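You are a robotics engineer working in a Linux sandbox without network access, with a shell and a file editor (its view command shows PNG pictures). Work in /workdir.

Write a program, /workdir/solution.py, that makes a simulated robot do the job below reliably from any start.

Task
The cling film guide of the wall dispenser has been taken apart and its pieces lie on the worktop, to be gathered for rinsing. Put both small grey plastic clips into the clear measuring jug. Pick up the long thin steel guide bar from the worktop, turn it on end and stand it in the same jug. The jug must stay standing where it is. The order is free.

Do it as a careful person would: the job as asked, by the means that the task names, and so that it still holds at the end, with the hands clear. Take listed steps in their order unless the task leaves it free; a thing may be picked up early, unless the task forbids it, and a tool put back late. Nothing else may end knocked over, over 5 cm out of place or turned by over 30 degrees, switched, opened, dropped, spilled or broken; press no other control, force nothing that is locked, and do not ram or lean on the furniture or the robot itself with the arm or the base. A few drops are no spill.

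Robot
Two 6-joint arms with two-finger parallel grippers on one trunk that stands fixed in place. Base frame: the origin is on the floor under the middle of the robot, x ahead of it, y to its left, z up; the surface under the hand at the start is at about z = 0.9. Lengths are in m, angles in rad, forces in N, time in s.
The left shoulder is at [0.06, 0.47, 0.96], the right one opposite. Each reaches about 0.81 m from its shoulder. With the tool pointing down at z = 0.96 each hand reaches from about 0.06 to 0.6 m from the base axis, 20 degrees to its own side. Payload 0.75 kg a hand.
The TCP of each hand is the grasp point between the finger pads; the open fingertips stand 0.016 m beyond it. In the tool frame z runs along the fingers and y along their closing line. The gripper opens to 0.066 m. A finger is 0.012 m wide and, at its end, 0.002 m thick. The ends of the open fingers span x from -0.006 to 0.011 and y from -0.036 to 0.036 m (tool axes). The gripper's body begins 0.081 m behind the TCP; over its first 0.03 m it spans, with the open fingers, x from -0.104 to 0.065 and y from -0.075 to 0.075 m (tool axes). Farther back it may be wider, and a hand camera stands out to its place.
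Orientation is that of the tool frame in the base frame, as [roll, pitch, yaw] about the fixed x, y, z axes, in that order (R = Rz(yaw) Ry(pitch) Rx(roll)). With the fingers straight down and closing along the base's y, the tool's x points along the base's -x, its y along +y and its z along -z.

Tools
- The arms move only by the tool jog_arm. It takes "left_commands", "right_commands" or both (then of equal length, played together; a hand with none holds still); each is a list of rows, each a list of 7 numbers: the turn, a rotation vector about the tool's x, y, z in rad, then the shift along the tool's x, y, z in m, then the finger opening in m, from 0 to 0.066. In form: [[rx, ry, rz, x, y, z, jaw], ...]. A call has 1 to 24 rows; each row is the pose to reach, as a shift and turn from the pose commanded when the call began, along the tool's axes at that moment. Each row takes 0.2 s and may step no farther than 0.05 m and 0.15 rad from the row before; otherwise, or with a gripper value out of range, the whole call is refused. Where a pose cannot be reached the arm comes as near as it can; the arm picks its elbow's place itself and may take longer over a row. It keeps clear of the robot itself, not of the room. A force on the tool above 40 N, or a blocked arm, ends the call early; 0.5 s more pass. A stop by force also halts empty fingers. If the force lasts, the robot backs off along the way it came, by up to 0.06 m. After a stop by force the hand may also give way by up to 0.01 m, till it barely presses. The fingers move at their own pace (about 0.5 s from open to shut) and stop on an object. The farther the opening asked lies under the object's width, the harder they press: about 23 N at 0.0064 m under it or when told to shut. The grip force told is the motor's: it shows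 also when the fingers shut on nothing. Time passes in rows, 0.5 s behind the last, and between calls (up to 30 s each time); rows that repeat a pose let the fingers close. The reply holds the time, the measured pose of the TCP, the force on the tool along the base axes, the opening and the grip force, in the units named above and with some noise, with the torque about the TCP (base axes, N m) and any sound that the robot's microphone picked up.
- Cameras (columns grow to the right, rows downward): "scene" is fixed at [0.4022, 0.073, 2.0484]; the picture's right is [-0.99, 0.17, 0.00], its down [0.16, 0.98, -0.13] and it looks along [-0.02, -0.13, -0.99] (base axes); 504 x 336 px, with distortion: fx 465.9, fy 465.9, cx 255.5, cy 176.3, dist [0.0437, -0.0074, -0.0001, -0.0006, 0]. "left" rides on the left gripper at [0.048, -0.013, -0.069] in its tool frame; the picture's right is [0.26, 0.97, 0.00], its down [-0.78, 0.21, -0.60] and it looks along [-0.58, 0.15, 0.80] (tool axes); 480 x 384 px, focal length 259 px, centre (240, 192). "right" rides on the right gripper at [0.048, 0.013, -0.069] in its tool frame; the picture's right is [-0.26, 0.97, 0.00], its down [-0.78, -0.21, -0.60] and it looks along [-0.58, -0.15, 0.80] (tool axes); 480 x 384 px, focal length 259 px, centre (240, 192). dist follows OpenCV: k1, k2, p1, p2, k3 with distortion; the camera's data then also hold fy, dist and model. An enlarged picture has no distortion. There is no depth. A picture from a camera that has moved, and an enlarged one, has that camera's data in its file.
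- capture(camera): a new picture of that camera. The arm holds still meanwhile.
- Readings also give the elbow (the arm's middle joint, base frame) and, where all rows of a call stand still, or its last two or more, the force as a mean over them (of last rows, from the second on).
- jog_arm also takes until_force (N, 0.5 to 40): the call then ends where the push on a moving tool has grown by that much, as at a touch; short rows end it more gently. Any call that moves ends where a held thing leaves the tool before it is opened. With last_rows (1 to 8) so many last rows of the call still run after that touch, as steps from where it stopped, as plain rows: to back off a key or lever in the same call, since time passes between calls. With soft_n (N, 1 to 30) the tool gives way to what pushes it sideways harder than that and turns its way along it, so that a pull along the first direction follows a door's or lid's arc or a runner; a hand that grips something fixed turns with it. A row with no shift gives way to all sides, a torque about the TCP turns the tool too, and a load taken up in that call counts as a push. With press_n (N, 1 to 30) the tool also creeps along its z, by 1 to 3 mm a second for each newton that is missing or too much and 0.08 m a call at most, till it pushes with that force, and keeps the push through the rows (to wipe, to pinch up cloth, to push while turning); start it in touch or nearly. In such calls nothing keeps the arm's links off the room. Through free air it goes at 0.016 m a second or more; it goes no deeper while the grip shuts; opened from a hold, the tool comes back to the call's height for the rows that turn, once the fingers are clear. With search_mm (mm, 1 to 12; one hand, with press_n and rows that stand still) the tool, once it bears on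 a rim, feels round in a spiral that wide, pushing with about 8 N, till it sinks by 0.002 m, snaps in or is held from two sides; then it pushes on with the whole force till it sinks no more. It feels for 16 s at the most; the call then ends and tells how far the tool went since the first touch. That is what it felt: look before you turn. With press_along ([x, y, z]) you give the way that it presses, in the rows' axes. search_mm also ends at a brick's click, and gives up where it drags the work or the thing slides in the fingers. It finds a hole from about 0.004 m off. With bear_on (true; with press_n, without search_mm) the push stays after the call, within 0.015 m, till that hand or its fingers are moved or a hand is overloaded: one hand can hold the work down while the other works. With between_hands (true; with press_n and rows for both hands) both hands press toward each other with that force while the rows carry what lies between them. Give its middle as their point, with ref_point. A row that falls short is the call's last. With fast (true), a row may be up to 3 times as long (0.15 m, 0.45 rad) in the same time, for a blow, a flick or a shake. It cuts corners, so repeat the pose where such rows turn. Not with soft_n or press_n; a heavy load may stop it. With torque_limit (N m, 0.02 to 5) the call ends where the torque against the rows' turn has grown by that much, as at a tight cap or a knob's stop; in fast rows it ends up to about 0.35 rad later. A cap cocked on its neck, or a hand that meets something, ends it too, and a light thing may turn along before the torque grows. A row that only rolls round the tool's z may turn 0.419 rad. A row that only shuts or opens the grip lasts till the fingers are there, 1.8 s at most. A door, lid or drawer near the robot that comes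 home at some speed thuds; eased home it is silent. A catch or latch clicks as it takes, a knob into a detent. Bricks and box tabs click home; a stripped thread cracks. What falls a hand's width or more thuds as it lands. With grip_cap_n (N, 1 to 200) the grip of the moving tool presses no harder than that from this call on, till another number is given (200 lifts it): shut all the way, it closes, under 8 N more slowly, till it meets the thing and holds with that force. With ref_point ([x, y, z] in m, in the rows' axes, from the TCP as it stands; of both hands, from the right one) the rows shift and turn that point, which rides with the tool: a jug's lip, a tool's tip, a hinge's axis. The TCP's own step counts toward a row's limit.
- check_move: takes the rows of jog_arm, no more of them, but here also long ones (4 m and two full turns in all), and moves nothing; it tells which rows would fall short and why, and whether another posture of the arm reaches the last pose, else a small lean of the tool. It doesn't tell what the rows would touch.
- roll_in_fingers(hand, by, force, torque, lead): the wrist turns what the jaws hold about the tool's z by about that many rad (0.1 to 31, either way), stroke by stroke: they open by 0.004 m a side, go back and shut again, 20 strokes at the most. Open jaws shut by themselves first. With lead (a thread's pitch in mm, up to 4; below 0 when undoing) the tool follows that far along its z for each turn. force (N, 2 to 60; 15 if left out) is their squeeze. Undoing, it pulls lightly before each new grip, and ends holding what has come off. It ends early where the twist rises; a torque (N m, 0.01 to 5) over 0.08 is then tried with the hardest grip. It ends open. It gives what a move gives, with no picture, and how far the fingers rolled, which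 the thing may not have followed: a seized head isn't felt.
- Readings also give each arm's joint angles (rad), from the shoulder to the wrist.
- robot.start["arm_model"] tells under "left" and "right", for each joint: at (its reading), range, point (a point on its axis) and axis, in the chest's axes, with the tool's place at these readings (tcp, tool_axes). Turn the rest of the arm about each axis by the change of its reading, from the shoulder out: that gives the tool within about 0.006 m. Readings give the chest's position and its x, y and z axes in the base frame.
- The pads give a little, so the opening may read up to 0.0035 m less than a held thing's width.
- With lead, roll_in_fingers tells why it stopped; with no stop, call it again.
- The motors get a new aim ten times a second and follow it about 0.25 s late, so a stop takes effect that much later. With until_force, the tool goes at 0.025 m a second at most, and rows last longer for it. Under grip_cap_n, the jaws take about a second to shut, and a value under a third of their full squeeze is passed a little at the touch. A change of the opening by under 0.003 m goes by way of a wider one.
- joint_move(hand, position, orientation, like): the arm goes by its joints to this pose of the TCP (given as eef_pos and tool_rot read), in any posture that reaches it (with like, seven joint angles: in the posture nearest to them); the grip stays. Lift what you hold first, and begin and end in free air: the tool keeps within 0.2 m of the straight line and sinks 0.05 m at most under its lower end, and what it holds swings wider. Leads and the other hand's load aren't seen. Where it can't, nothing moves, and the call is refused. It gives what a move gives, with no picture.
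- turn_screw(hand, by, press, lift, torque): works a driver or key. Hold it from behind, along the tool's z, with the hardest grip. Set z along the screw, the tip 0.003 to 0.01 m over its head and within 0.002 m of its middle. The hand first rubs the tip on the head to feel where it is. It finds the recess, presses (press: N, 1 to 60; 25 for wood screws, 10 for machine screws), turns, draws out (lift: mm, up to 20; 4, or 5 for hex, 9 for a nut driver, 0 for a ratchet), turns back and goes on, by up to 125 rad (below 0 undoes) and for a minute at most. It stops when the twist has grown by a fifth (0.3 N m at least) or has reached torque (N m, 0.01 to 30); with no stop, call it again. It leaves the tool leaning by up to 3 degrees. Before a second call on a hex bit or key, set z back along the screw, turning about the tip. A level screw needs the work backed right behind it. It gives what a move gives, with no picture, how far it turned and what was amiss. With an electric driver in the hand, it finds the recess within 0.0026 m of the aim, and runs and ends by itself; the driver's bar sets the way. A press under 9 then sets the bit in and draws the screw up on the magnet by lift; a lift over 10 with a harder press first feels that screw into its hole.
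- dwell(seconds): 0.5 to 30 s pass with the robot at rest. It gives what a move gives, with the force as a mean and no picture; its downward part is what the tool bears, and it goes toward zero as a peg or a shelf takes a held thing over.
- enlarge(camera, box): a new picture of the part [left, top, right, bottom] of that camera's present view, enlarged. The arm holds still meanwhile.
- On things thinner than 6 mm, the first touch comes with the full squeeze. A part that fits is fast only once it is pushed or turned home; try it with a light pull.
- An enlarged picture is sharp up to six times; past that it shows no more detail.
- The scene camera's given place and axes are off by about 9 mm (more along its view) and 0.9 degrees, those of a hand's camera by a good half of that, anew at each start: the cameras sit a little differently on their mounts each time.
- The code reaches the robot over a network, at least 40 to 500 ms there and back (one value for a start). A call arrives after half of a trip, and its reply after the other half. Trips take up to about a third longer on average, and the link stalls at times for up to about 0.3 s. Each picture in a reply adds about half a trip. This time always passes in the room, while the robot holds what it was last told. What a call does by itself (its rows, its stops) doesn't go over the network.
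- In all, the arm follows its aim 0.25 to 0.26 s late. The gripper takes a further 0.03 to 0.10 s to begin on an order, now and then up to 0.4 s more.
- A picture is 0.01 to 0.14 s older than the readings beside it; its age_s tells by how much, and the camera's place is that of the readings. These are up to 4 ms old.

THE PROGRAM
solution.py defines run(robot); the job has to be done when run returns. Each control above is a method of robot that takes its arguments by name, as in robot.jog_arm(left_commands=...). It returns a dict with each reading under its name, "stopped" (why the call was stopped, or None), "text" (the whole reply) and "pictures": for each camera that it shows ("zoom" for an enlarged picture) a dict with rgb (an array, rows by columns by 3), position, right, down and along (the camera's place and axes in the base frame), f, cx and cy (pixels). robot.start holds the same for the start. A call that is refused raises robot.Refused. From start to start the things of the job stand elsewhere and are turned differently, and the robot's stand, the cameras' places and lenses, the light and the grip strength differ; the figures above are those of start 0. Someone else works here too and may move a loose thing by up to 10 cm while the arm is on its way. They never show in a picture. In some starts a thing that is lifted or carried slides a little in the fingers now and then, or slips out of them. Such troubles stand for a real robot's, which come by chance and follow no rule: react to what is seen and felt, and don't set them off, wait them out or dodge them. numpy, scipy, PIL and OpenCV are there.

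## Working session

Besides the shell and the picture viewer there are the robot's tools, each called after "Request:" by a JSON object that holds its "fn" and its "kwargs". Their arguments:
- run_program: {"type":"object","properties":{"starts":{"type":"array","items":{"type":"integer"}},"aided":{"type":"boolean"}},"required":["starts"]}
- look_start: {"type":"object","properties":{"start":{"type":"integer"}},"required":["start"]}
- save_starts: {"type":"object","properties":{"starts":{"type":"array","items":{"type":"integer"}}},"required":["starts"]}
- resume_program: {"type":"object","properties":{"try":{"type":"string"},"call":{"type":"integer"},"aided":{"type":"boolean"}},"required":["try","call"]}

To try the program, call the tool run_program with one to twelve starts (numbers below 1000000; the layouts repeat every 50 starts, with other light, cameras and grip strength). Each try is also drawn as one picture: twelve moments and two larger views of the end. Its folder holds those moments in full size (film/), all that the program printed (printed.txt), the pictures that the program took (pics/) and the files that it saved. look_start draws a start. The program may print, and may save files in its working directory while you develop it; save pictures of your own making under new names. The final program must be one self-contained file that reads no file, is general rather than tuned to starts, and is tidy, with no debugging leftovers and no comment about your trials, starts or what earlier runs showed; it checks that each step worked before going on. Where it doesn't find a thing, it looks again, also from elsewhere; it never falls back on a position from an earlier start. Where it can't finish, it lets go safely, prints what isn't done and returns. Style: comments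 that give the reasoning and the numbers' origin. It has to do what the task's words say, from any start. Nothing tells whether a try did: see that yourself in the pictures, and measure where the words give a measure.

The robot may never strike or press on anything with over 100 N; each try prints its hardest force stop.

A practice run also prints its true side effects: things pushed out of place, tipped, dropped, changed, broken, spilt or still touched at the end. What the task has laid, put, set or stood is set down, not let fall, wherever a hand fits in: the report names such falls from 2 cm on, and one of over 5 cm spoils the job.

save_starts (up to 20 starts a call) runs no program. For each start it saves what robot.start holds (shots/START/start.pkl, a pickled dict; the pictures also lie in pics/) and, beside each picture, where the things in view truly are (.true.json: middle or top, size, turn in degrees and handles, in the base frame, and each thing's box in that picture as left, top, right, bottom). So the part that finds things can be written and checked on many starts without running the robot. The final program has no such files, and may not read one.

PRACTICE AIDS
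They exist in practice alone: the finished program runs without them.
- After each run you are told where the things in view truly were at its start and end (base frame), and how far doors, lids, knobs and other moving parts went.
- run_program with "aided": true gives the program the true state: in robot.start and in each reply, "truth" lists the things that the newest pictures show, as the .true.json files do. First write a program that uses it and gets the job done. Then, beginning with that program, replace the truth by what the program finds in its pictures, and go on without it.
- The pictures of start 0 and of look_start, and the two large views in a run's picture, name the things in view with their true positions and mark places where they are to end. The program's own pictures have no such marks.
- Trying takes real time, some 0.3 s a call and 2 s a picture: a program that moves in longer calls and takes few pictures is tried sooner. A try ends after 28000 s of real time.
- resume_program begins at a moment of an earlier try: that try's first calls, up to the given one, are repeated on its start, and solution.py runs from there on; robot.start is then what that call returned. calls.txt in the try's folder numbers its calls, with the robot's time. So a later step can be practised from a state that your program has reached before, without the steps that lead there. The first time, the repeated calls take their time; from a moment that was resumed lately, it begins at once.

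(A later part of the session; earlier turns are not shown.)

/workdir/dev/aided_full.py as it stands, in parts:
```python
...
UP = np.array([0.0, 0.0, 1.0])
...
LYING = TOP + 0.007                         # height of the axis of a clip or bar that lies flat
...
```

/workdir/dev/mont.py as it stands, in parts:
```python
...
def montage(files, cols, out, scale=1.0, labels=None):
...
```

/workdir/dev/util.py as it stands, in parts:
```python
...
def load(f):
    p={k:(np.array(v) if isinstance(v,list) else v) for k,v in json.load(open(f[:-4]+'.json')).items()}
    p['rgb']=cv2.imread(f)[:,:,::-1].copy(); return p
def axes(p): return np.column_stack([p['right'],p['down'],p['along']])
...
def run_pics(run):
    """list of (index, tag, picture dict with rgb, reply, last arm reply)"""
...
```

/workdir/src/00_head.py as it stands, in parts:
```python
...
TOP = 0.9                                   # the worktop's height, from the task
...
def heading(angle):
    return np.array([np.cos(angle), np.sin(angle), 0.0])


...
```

View /workdir/dev/m.png

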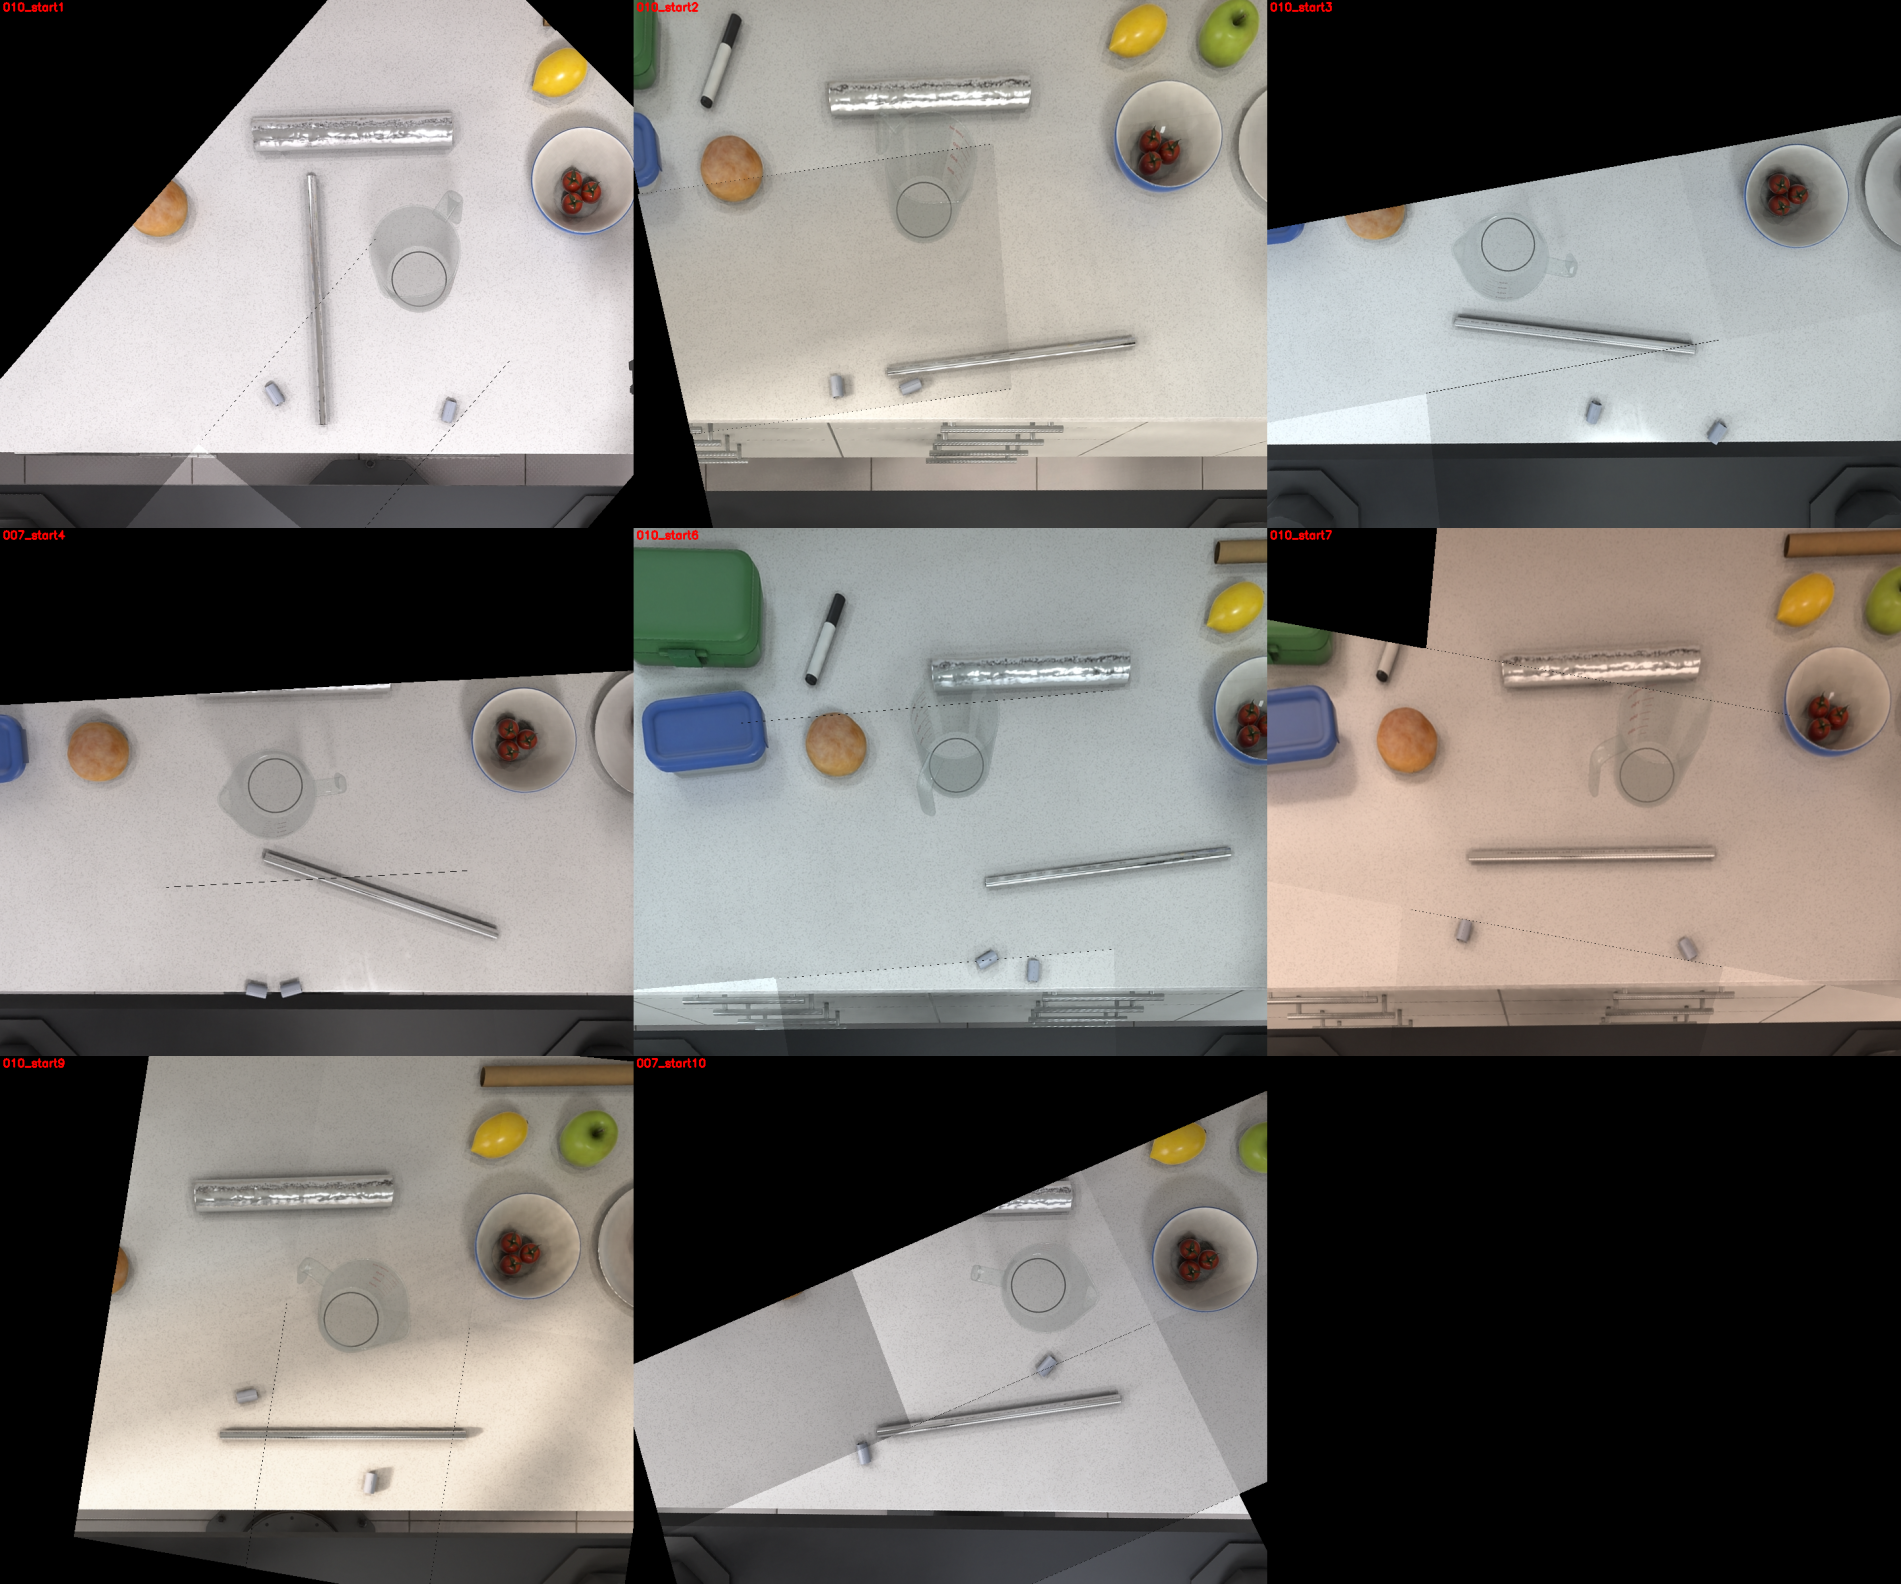

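```bash
cd /workdir && cat > dev/v1.py <<'EOF'
import sys; sys.path.insert(0,'dev')
from util import *; from mont import montage
exec(open('src/00_head.py').read())
class View:
    def __init__(self, picture):
        self.rgb = picture["rgb"].astype(np.float32)
        self.position = np.array(picture["position"], float)
        self.axes = np.column_stack([picture["right"], picture["down"], picture["along"]])
        self.lens = np.array([[picture["f"], 0, picture["cx"] - 0.5], [0, picture["f"], picture["cy"] - 0.5], [0, 0, 1]])
    def pixels(self, points):
        seen = (points - self.position) @ self.axes @ self.lens.T
        return seen[..., :2] / seen[..., 2:]
    def flat(self, corner, down, right, shape):
        warp = self.lens @ self.axes.T @ np.column_stack([right, down, corner - self.position])
        flags = cv2.INTER_LINEAR | cv2.WARP_INVERSE_MAP
        rgb = cv2.warpPerspective(self.rgb, warp, shape[::-1], flags=flags, borderMode=cv2.BORDER_REPLICATE)
        seen = cv2.warpPerspective(np.ones(self.rgb.shape[:2], np.float32), warp, shape[::-1], flags=flags) > 0.2
        return rgb, seen
CORNER=np.array([0.14,-0.56,TOP]); SHAPE=(760,1120)
def blur(a,s): return cv2.GaussianBlur(a.astype(np.float32),(0,0),s)
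def spread(a,w,s):
    k=4; sm=lambda m: cv2.resize(blur(cv2.resize(m.astype(np.float32),None,fx=1/k,fy=1/k,interpolation=cv2.INTER_AREA),s/k),w.shape[::-1])
    return sm(a*w[...,None])/(sm(w)[...,None]+1e-6)
def mosaic(run):
    L,P=run_pics(run); G=(CORNER,[.001,0,0],[0,.001,0],SHAPE)
    ref,ok0=View(load(f'runs/{run}/pics/000_scene.png')).flat(*G) if 0 else View(dict(L[0][2]['pictures']['scene'],rgb=pickle.load(open('shots/%s/start.pkl'%run.split('start')[1],'rb'))['pictures']['scene']['rgb'])).flat(*G)
    ref=np.log(ref+6); acc=np.zeros_like(ref); seen=np.zeros(SHAPE,bool); T={}
    for i,t,p,r,l in P:
        if t=='survey':
            o,ok=View(p).flat(*G); o=np.log(o+6)
            if not (ok&ok0).any(): continue
            o+=spread(ref-o,ok&ok0,40); acc[ok]=o[ok]; seen|=ok
            for o in r['truth']: T[o['name'],tuple(o['centre'])]=o
    return acc,seen,list(T.values())
RUNS=['010_start1','010_start2','010_start3','007_start4','010_start6','010_start7','010_start9','007_start10']
if __name__=='__main__':
    ims=[]
    for run in RUNS:
        lg,seen,T=mosaic(run)
        mid=np.median(lg[150:450,300:800][seen[150:450,300:800]],axis=0)
        sm=blur(lg,1.5)-mid; shade=sm.mean(-1); 
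        like=seen&(np.abs(shade)<0.4)&(np.ptp(sm,axis=-1)<0.15)
        bg=spread(lg,like,40)
        sm=blur(lg-bg,1.5); like&=(np.abs(sm.mean(-1))<0.1)&(np.ptp(sm,axis=-1)<0.05)
        bg=spread(lg,like,30); rel=lg-bg; sm=blur(rel,1.0)
        blue=sm[...,2]-(sm[...,0]+sm[...,1])/2; green=sm[...,1]-(sm[...,0]+sm[...,2])/2; shade=sm.mean(-1)
        for o in T:
            if o['name']=='film clip':
                y=np.radians(o['yaw']); c=np.array(o['centre'])+0.0038*heading(y-np.pi/2); r,k=((c-CORNER)*1000)[:2].astype(int)
                w=blur(blue*(shade>-0.6),4)[r-30:r+30,k-30:k+30]; a,b=np.unravel_index(w.argmax(),w.shape); r+=a-30;k+=b-30
                print(run,'clip blue %.3f green %.3f shade %.2f'%tuple(m[r-4:r+5,k-4:k+5].mean() for m in(blue,green,shade)),'noise',blue[like].std().round(4))
        im=np.stack([128+blue*700,128+green*1500,200+shade*200],-1).clip(0,255)*seen[...,None]
        ims.append(im.astype('u1')[::-1,::-1].copy())
    print({o['name']:o.get('size') for o in T})
    montage(ims,3,'dev/m.png',0.57,RUNS)
EOF
python dev/v1.py; python - <<'EOF'
import json,glob
S={}
for f in glob.glob('/workdir/shots/*/pics/*scene.true.json'):
    for o in json.load(open(f)) if isinstance(json.load(open(f)),list) else json.load(open(f)).get('things',[]):
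        S.setdefault(o['name'],o.get('size'))
print(S)
EOF
```

```text
010_start1 clip blue 0.100 green -0.023 shade -0.20 noise 0.0036
010_start1 clip blue 0.100 green -0.025 shade -0.18 noise 0.0036
010_start2 clip blue 0.118 green -0.022 shade -0.21 noise 0.0052
010_start2 clip blue 0.108 green -0.021 shade -0.05 noise 0.0052
010_start3 clip blue 0.107 green -0.024 shade -0.21 noise 0.0034
010_start3 clip blue 0.113 green -0.023 shade -0.22 noise 0.0034
007_start4 clip blue 0.103 green -0.021 shade -0.23 noise 0.0038
007_start4 clip blue 0.103 green -0.022 shade -0.22 noise 0.0038
010_start6 clip blue 0.101 green -0.020 shade -0.15 noise 0.004
010_start6 clip blue 0.110 green -0.023 shade -0.16 noise 0.004
010_start7 clip blue 0.102 green -0.023 shade -0.19 noise 0.0043
010_start7 clip blue 0.103 green -0.021 shade -0.13 noise 0.0043
010_start9 clip blue 0.109 green -0.021 shade -0.16 noise 0.0066
010_start9 clip blue 0.088 green -0.024 shade -0.27 noise 0.0066
007_start10 clip blue 0.108 green -0.024 shade -0.30 noise 0.0035
007_start10 clip blue 0.104 green -0.021 shade -0.16 noise 0.0035
{'film clip': [0.03, 0.009, 0.015], 'measuring jug': [0.173, 0.12, 0.145], 'guide bar': [0.367, 0.014, 0.014], 'lid': [0.17, 0.098, 0.017], 'food box': [0.162, 0.09, 0.061], 'cherry tomato': [0.03, 0.03, 0.027], 'cereal bowl': [0.15, 0.148, 0.068], 'tomato': [0.066, 0.066, 0.05], "film clip's sprung half": None, 'side plate': [0.2, 0.197, 0.02], 'bread roll': None}
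{'film clip': [0.03, 0.009, 0.015], 'measuring jug': [0.173, 0.12, 0.145], 'guide bar': [0.367, 0.014, 0.014], 'lid': [0.17, 0.098, 0.017], 'food box': [0.162, 0.09, 0.061], "film clip's sprung half": None, 'bread roll': None, 'tomato': [0.066, 0.066, 0.05], 'side plate': [0.2, 0.197, 0.02], 'cherry tomato': [0.03, 0.03, 0.027], 'cereal bowl': [0.15, 0.148, 0.068], 'sponge': None, 'top left kitchen unit drawer': None, 'mug': [0.116, 0.078, 0.095], 'kitchen scale': [0.17, 0.22, 0.018]}
```

View /workdir/dev/m.png

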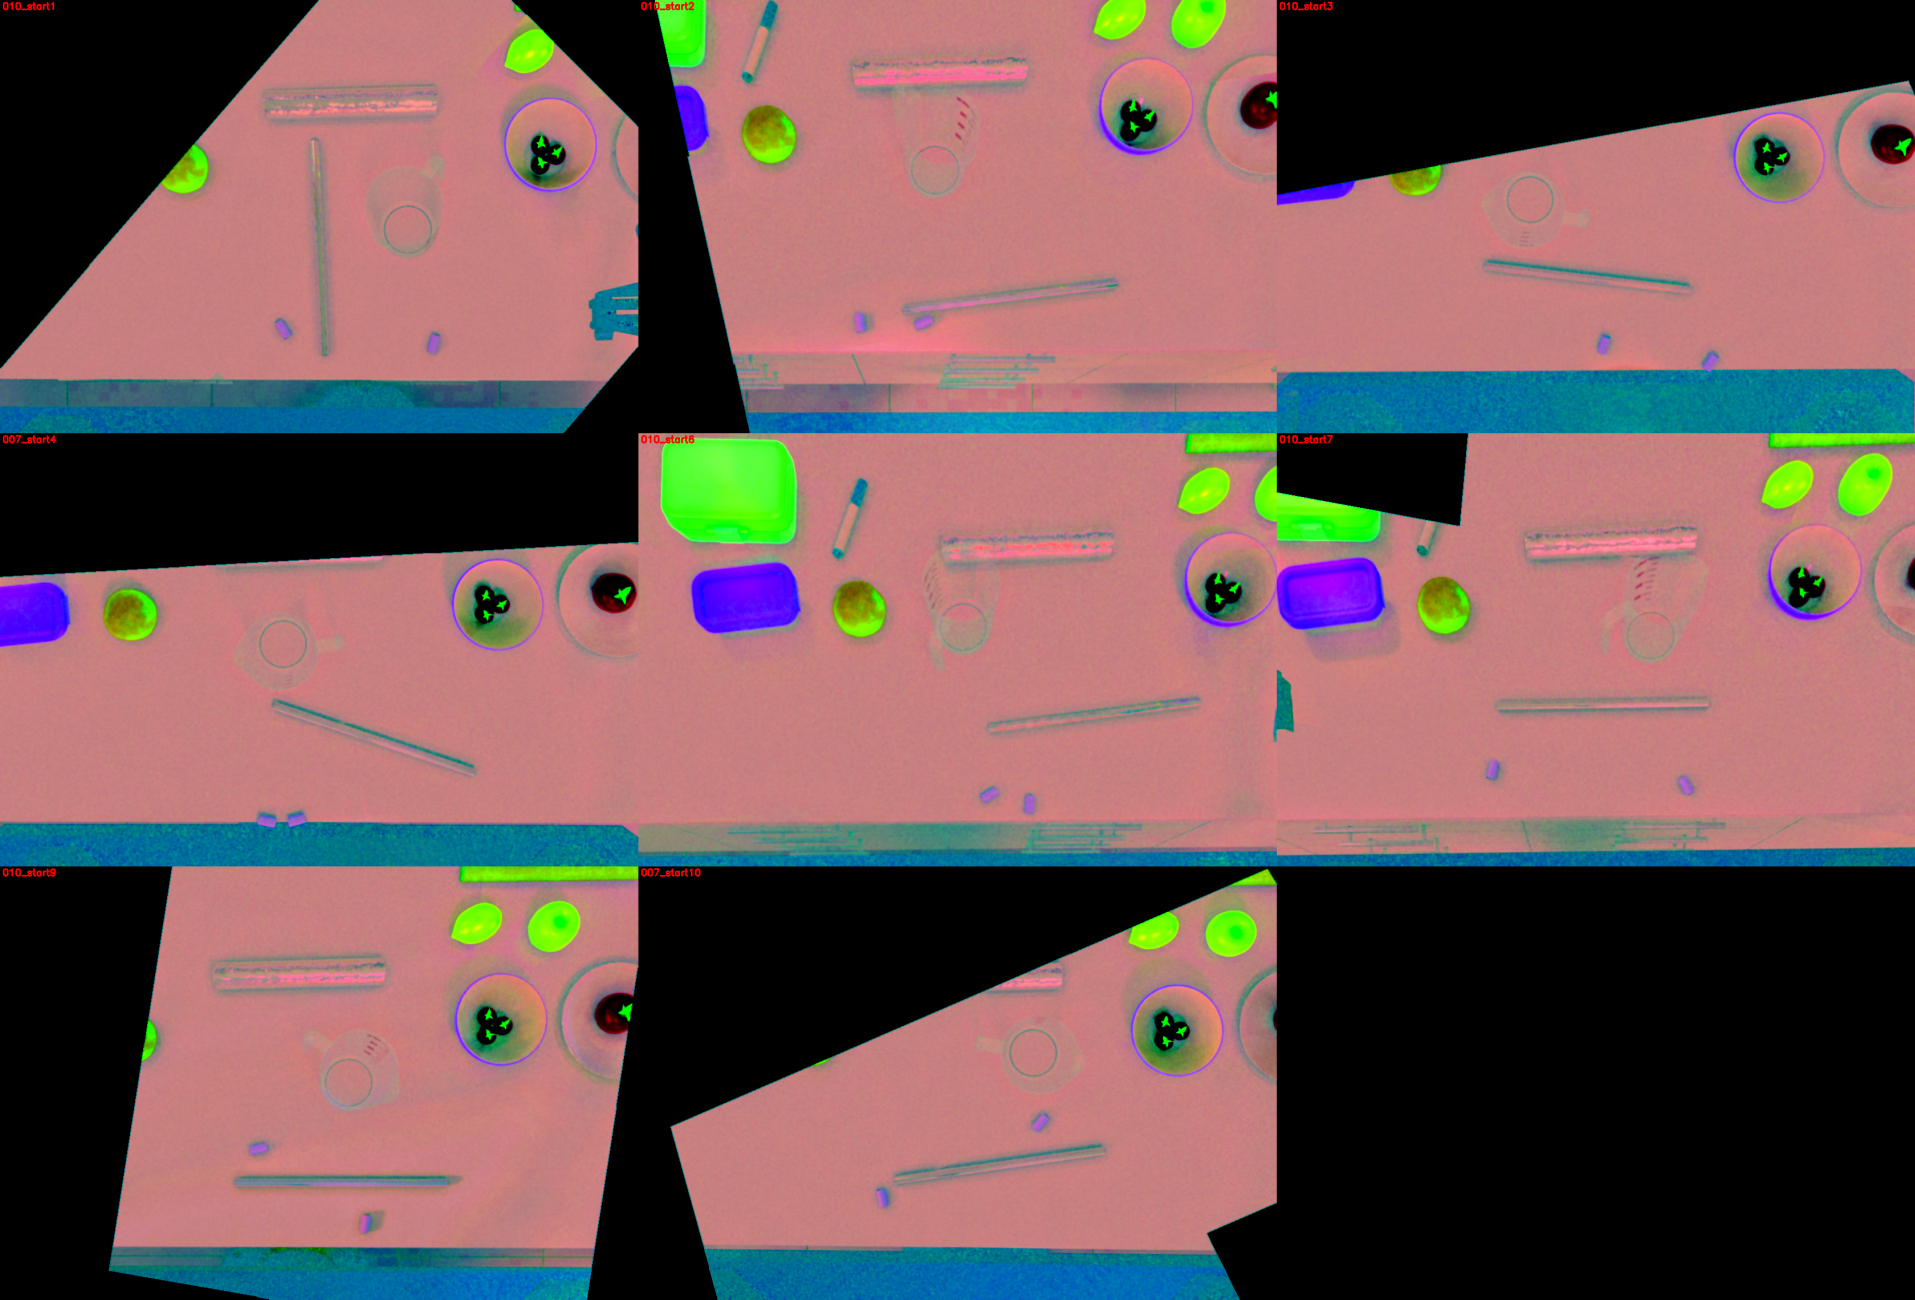

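```bash
cd /workdir && cat > dev/v2.py <<'EOF'
exec(open('dev/v1.py').read().split("if __name__")[0])
ims=[];lab=[]
for run in ['010_start1','010_start2','010_start3','010_start6','010_start7','010_start9']:
    L,P=run_pics(run)
    for i,t,p,r,l in P:
        if t[:4] in('bar0','bar1','bar2'):
            o=[o for o in r['truth'] if o['name']=='guide bar'][0]; c=np.array(o['centre']); a=heading(np.radians(o['yaw']))
            v=View(p); h=t.split()[1]; tcp=np.array(l[h+'_eef_pos'])
            a*=np.sign(a@(tcp-v.position)) if abs(a@(tcp-v.position))>0.02 else np.sign(a@v.axes[:,2])
            n=np.cross(UP,a); m=c+a*((tcp-c)@a); m[2]=LYING
            s=0.0004
            im,ok=v.flat(m-a*0.09-n*0.04,a*s,n*s,(650,200)); im=(im*ok[...,None]).astype('u1')[:,:,::-1].copy()
            ims.append(im); lab.append(run[9:]+t[:4])
montage(ims,10,'dev/m.png',0.95,lab)
EOF
python dev/v2.py
```

```text
(no output)
```

View /workdir/dev/m.png

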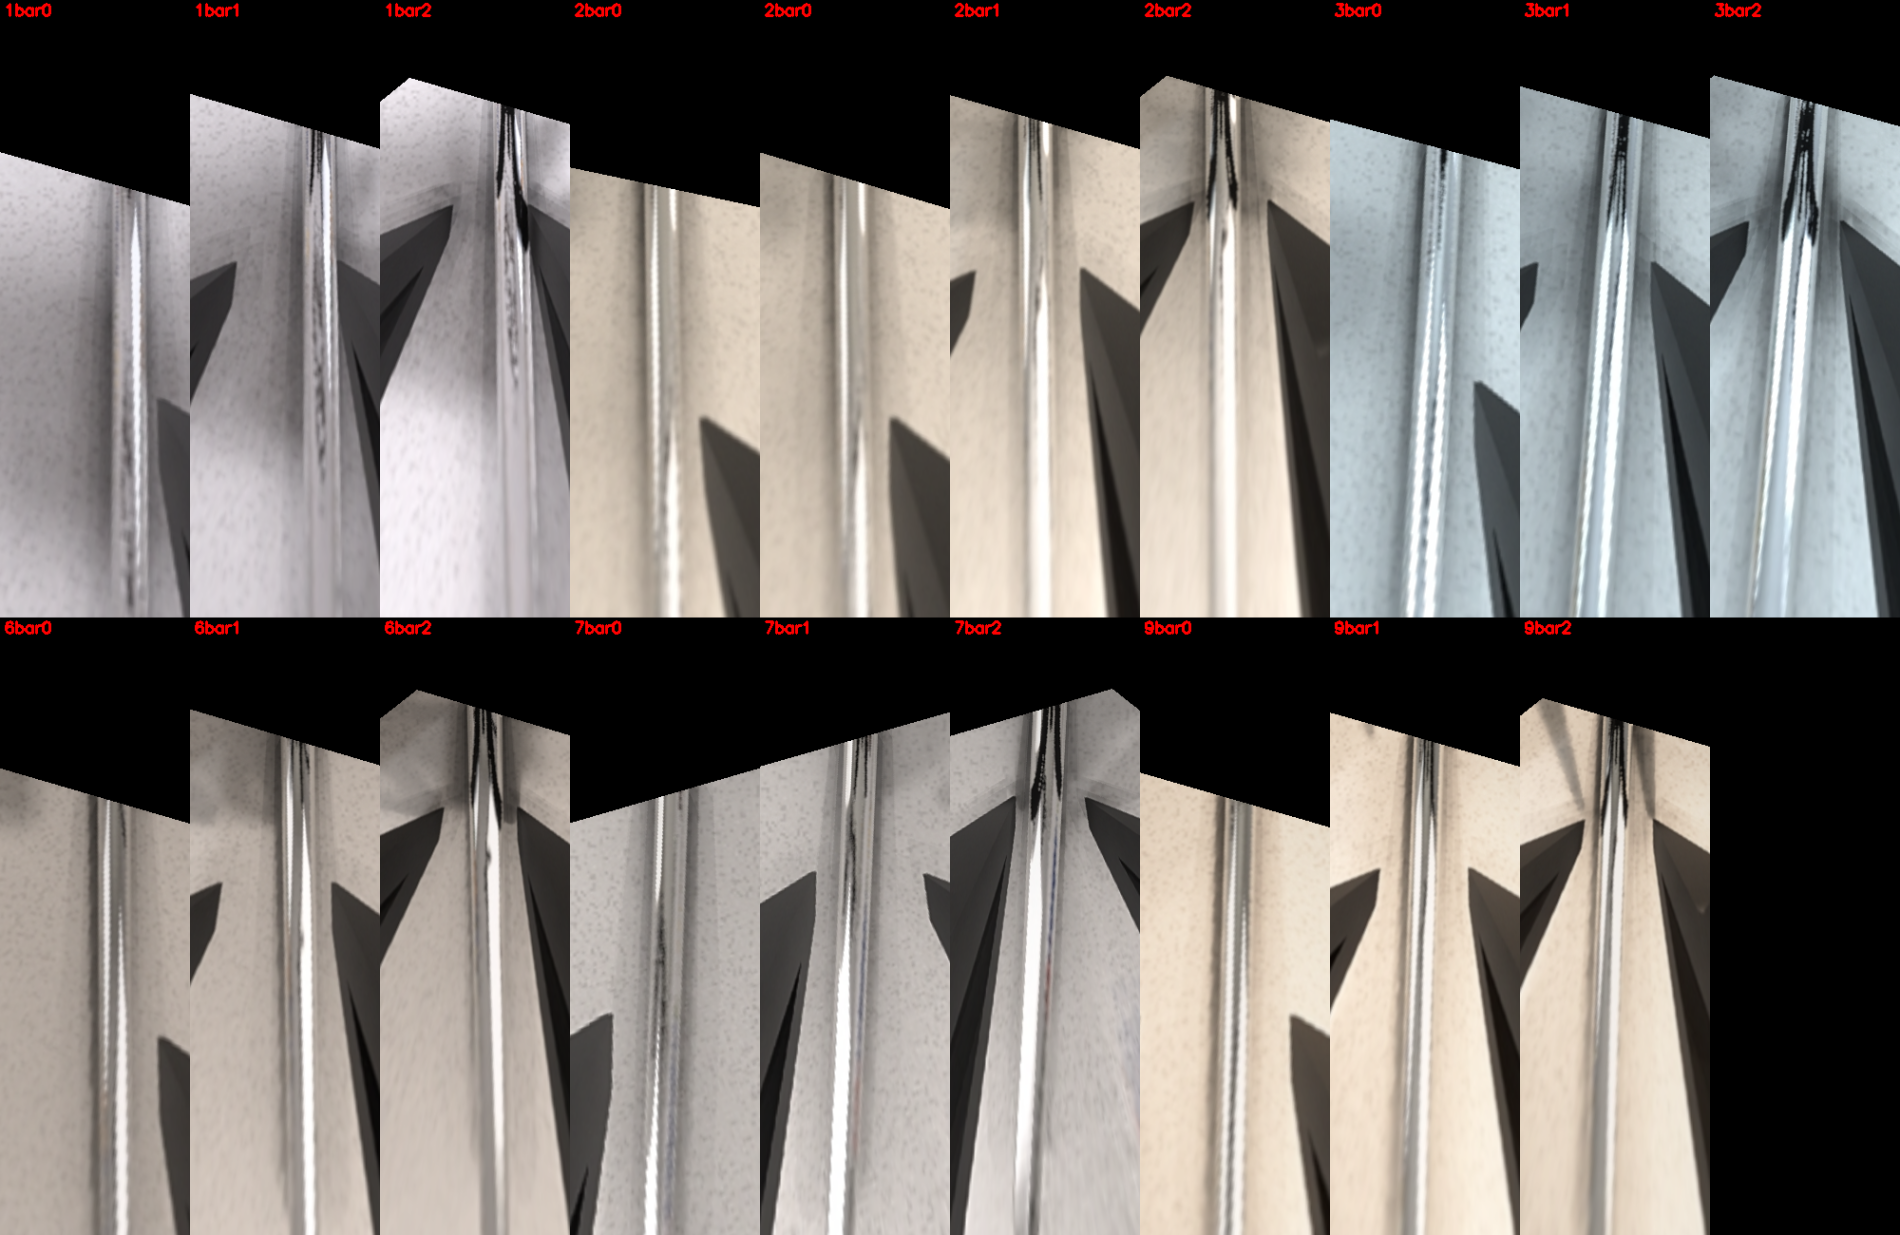

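```bash
cd /workdir && cat > dev/v3.py <<'EOF'
exec(open('dev/v1.py').read().split("if __name__")[0])
ims=[];lab=[]
for run in RUNS:
    L,P=run_pics(run)
    for i,t,p,r,l in P:
        if t[:3]=='tip':
            h=t.split()[1]; v=View(p); pos=np.array(l[h+'_eef_pos']); R=Rotation.from_euler('xyz',l[h+'_tool_rot']).as_matrix()
            im=p['rgb'][:,:,::-1].copy()
            for x in(-.006,.011): cv2.circle(im,tuple(v.pixels(pos+R@[x,0,.016]).round().astype(int).tolist()),2,(0,0,255),-1)
            ims.append(im); lab.append(run[9:]+t)
montage(ims,4,'dev/m.png',0.85,lab)
EOF
python dev/v3.py
```

```text
(no output)
```

View /workdir/dev/m.png

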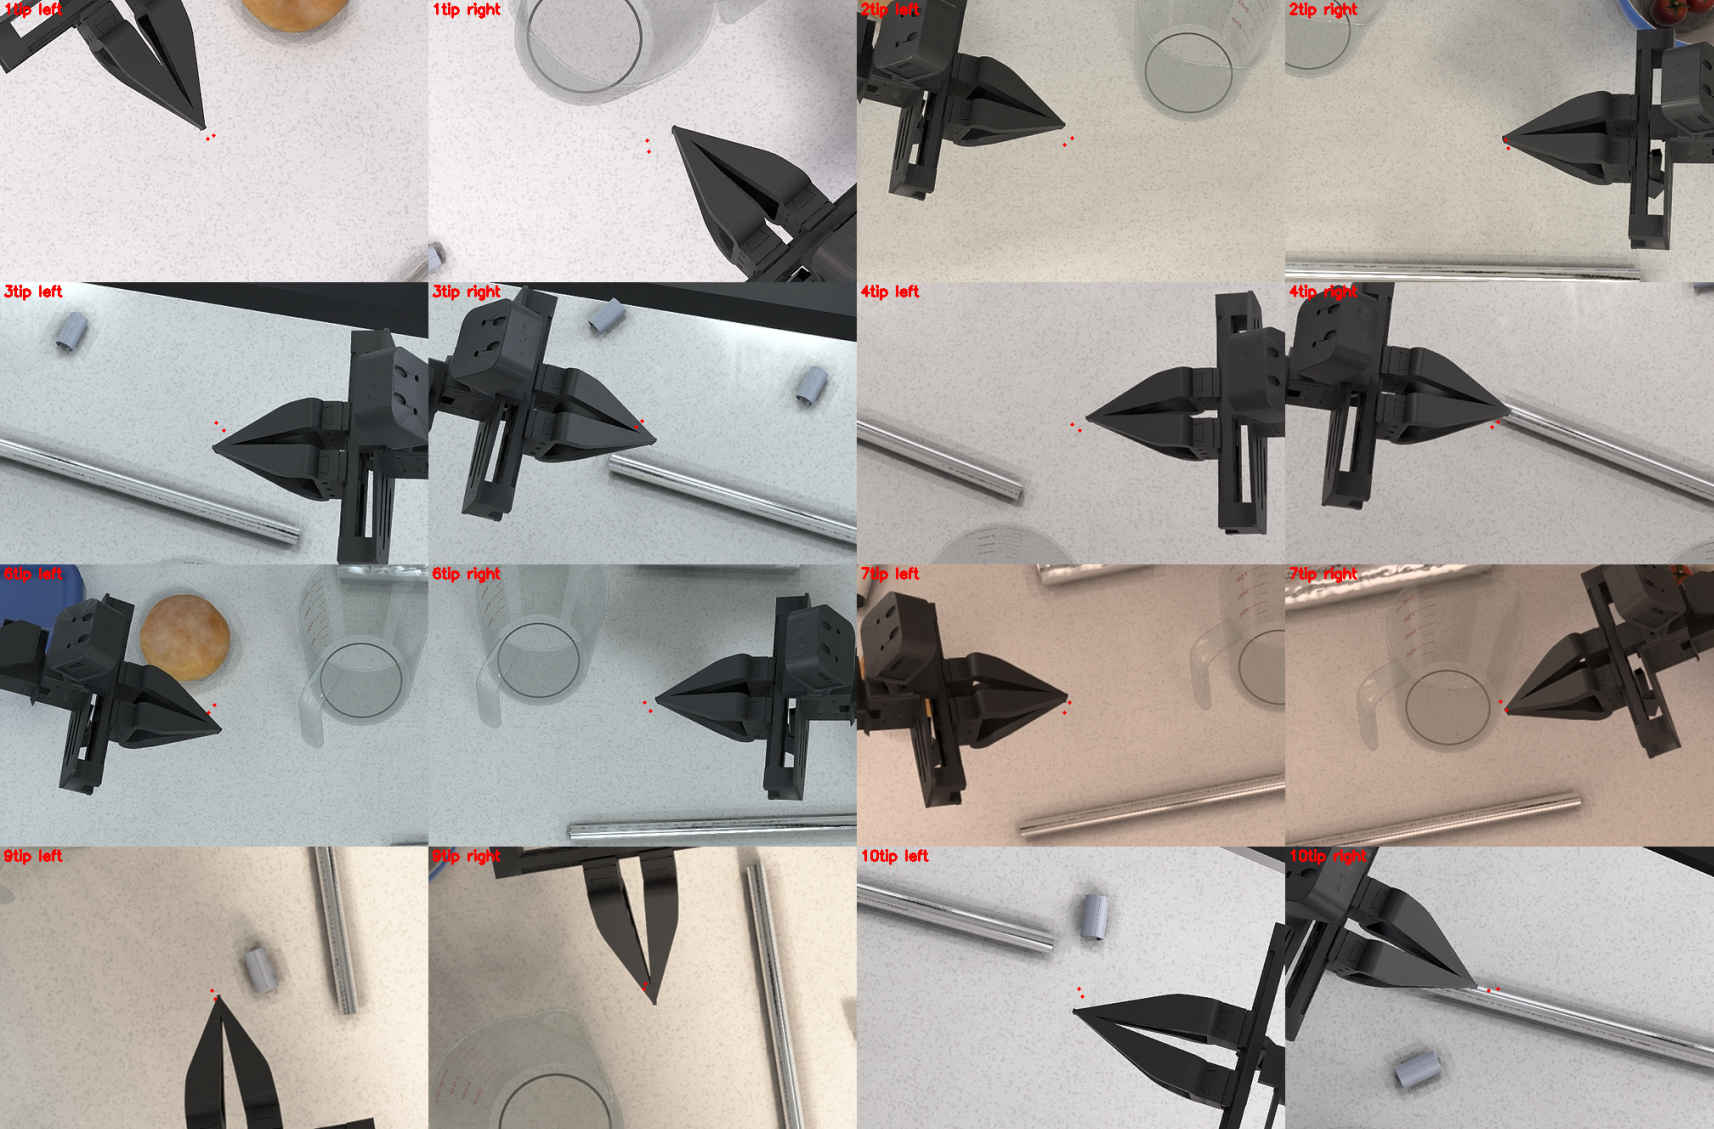

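```bash
cd /workdir && cat > dev/v4.py <<'EOF'
exec(open('dev/v1.py').read().split("if __name__")[0])
for run in RUNS:
    lg,seen,T=mosaic(run); sh=blur(lg.mean(-1),0.7)
    ridge=cv2.morphologyEx(sh,cv2.MORPH_BLACKHAT,cv2.getStructuringElement(2,(7,7)))
    rr=np.hypot(*np.mgrid[-50:51,-50:51])
    best=None
    for R in np.arange(39,44,0.5):
        k=np.exp(-(rr-R)**2/2/1.0**2); k/=k.sum(); o=np.exp(-(np.abs(rr-R)-4.5)**2/2); k-=o/o.sum()
        s=cv2.filter2D(np.minimum(ridge,0.15)*seen,-1,k.astype('f4')); i=np.unravel_index(s.argmax(),s.shape)
        if best is None or s[i]>best[0]: best=s[i],R,i,s
    sc,R,i,s=best; s=s.copy(); s[i[0]-12:i[0]+12,i[1]-12:i[1]+12]=0
    o=[o for o in T if o['name']=='measuring jug'][0]; y=np.radians(o['yaw']); c=np.array(o['centre'])-0.0137*heading(y)
    a=np.arange(0,6.28,.05); v=ridge[(i[0]+R*np.cos(a)).round().astype(int),(i[1]+R*np.sin(a)).round().astype(int)]
    print(run,'R',R,'score %.3f next %.3f'%(sc,s.max()),'ridge',np.percentile(v,[10,50]).round(2),'base',np.median(ridge[seen]).round(3),'err',np.round(np.array(i)+1000*(CORNER-c)[:2],1),'yaw',o['yaw'])
EOF
python dev/v4.py; python - <<'EOF'
import json,glob,numpy as np
ys=[]
for s in range(40):
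    T=json.load(open(f'/workdir/shots/{s}/pics/000_scene.true.json')); T=T if isinstance(T,list) else T['things']
    ys+=[o['yaw'] for o in T if o['name']=='measuring jug']
print(sorted(ys))
print([o for o in T if o['name']=='measuring jug'])
EOF
```

```text
010_start1 R 41.0 score 0.122 next 0.028 ridge [0.2 0.5] base 0.005 err [ 8.4 10.3] yaw -34.0
010_start2 R 41.5 score 0.122 next 0.028 ridge [0.22 0.28] base 0.005 err [12.3  1. ] yaw 41.0
010_start3 R 40.0 score 0.129 next 0.038 ridge [0.43 0.5 ] base 0.005 err [14.2 -2.4] yaw -102.0
007_start4 R 40.5 score 0.128 next 0.047 ridge [0.34 0.45] base 0.005 err [-9.3  8.4] yaw -83.0
010_start6 R 40.5 score 0.118 next 0.023 ridge [0.2  0.31] base 0.006 err [-6.3 -1. ] yaw 154.0
010_start7 R 40.5 score 0.123 next 0.032 ridge [0.19 0.22] base 0.004 err [ 2.  -6.7] yaw 116.0
010_start9 R 41.0 score 0.124 next 0.024 ridge [0.18 0.39] base 0.004 err [4.1 5.1] yaw 54.0
007_start10 R 40.5 score 0.130 next 0.028 ridge [0.44 0.52] base 0.005 err [  1.8 -14.6] yaw 78.0
[-172.0, -172.0, -160.0, -155.0, -153.0, -133.0, -129.0, -126.0, -124.0, -105.0, -102.0, -100.0, -96.0, -83.0, -74.0, -65.0, -56.0, -53.0, -34.0, -34.0, -32.0, -18.0, 6.0, 17.0, 23.0, 38.0, 41.0, 54.0, 59.0, 73.0, 78.0, 81.0, 82.0, 83.0, 96.0, 96.0, 107.0, 111.0, 116.0, 154.0]
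[{'name': 'measuring jug', 'centre': [0.687, -0.15, 0.972], 'size': [0.173, 0.12, 0.145], 'yaw': 38.0, 'tilt': 0, 'foot_top_z': [0.9, 1.045], 'handles': [[0.75, -0.101, 0.98]], 'box': [276, 226, 335, 272]}]
```

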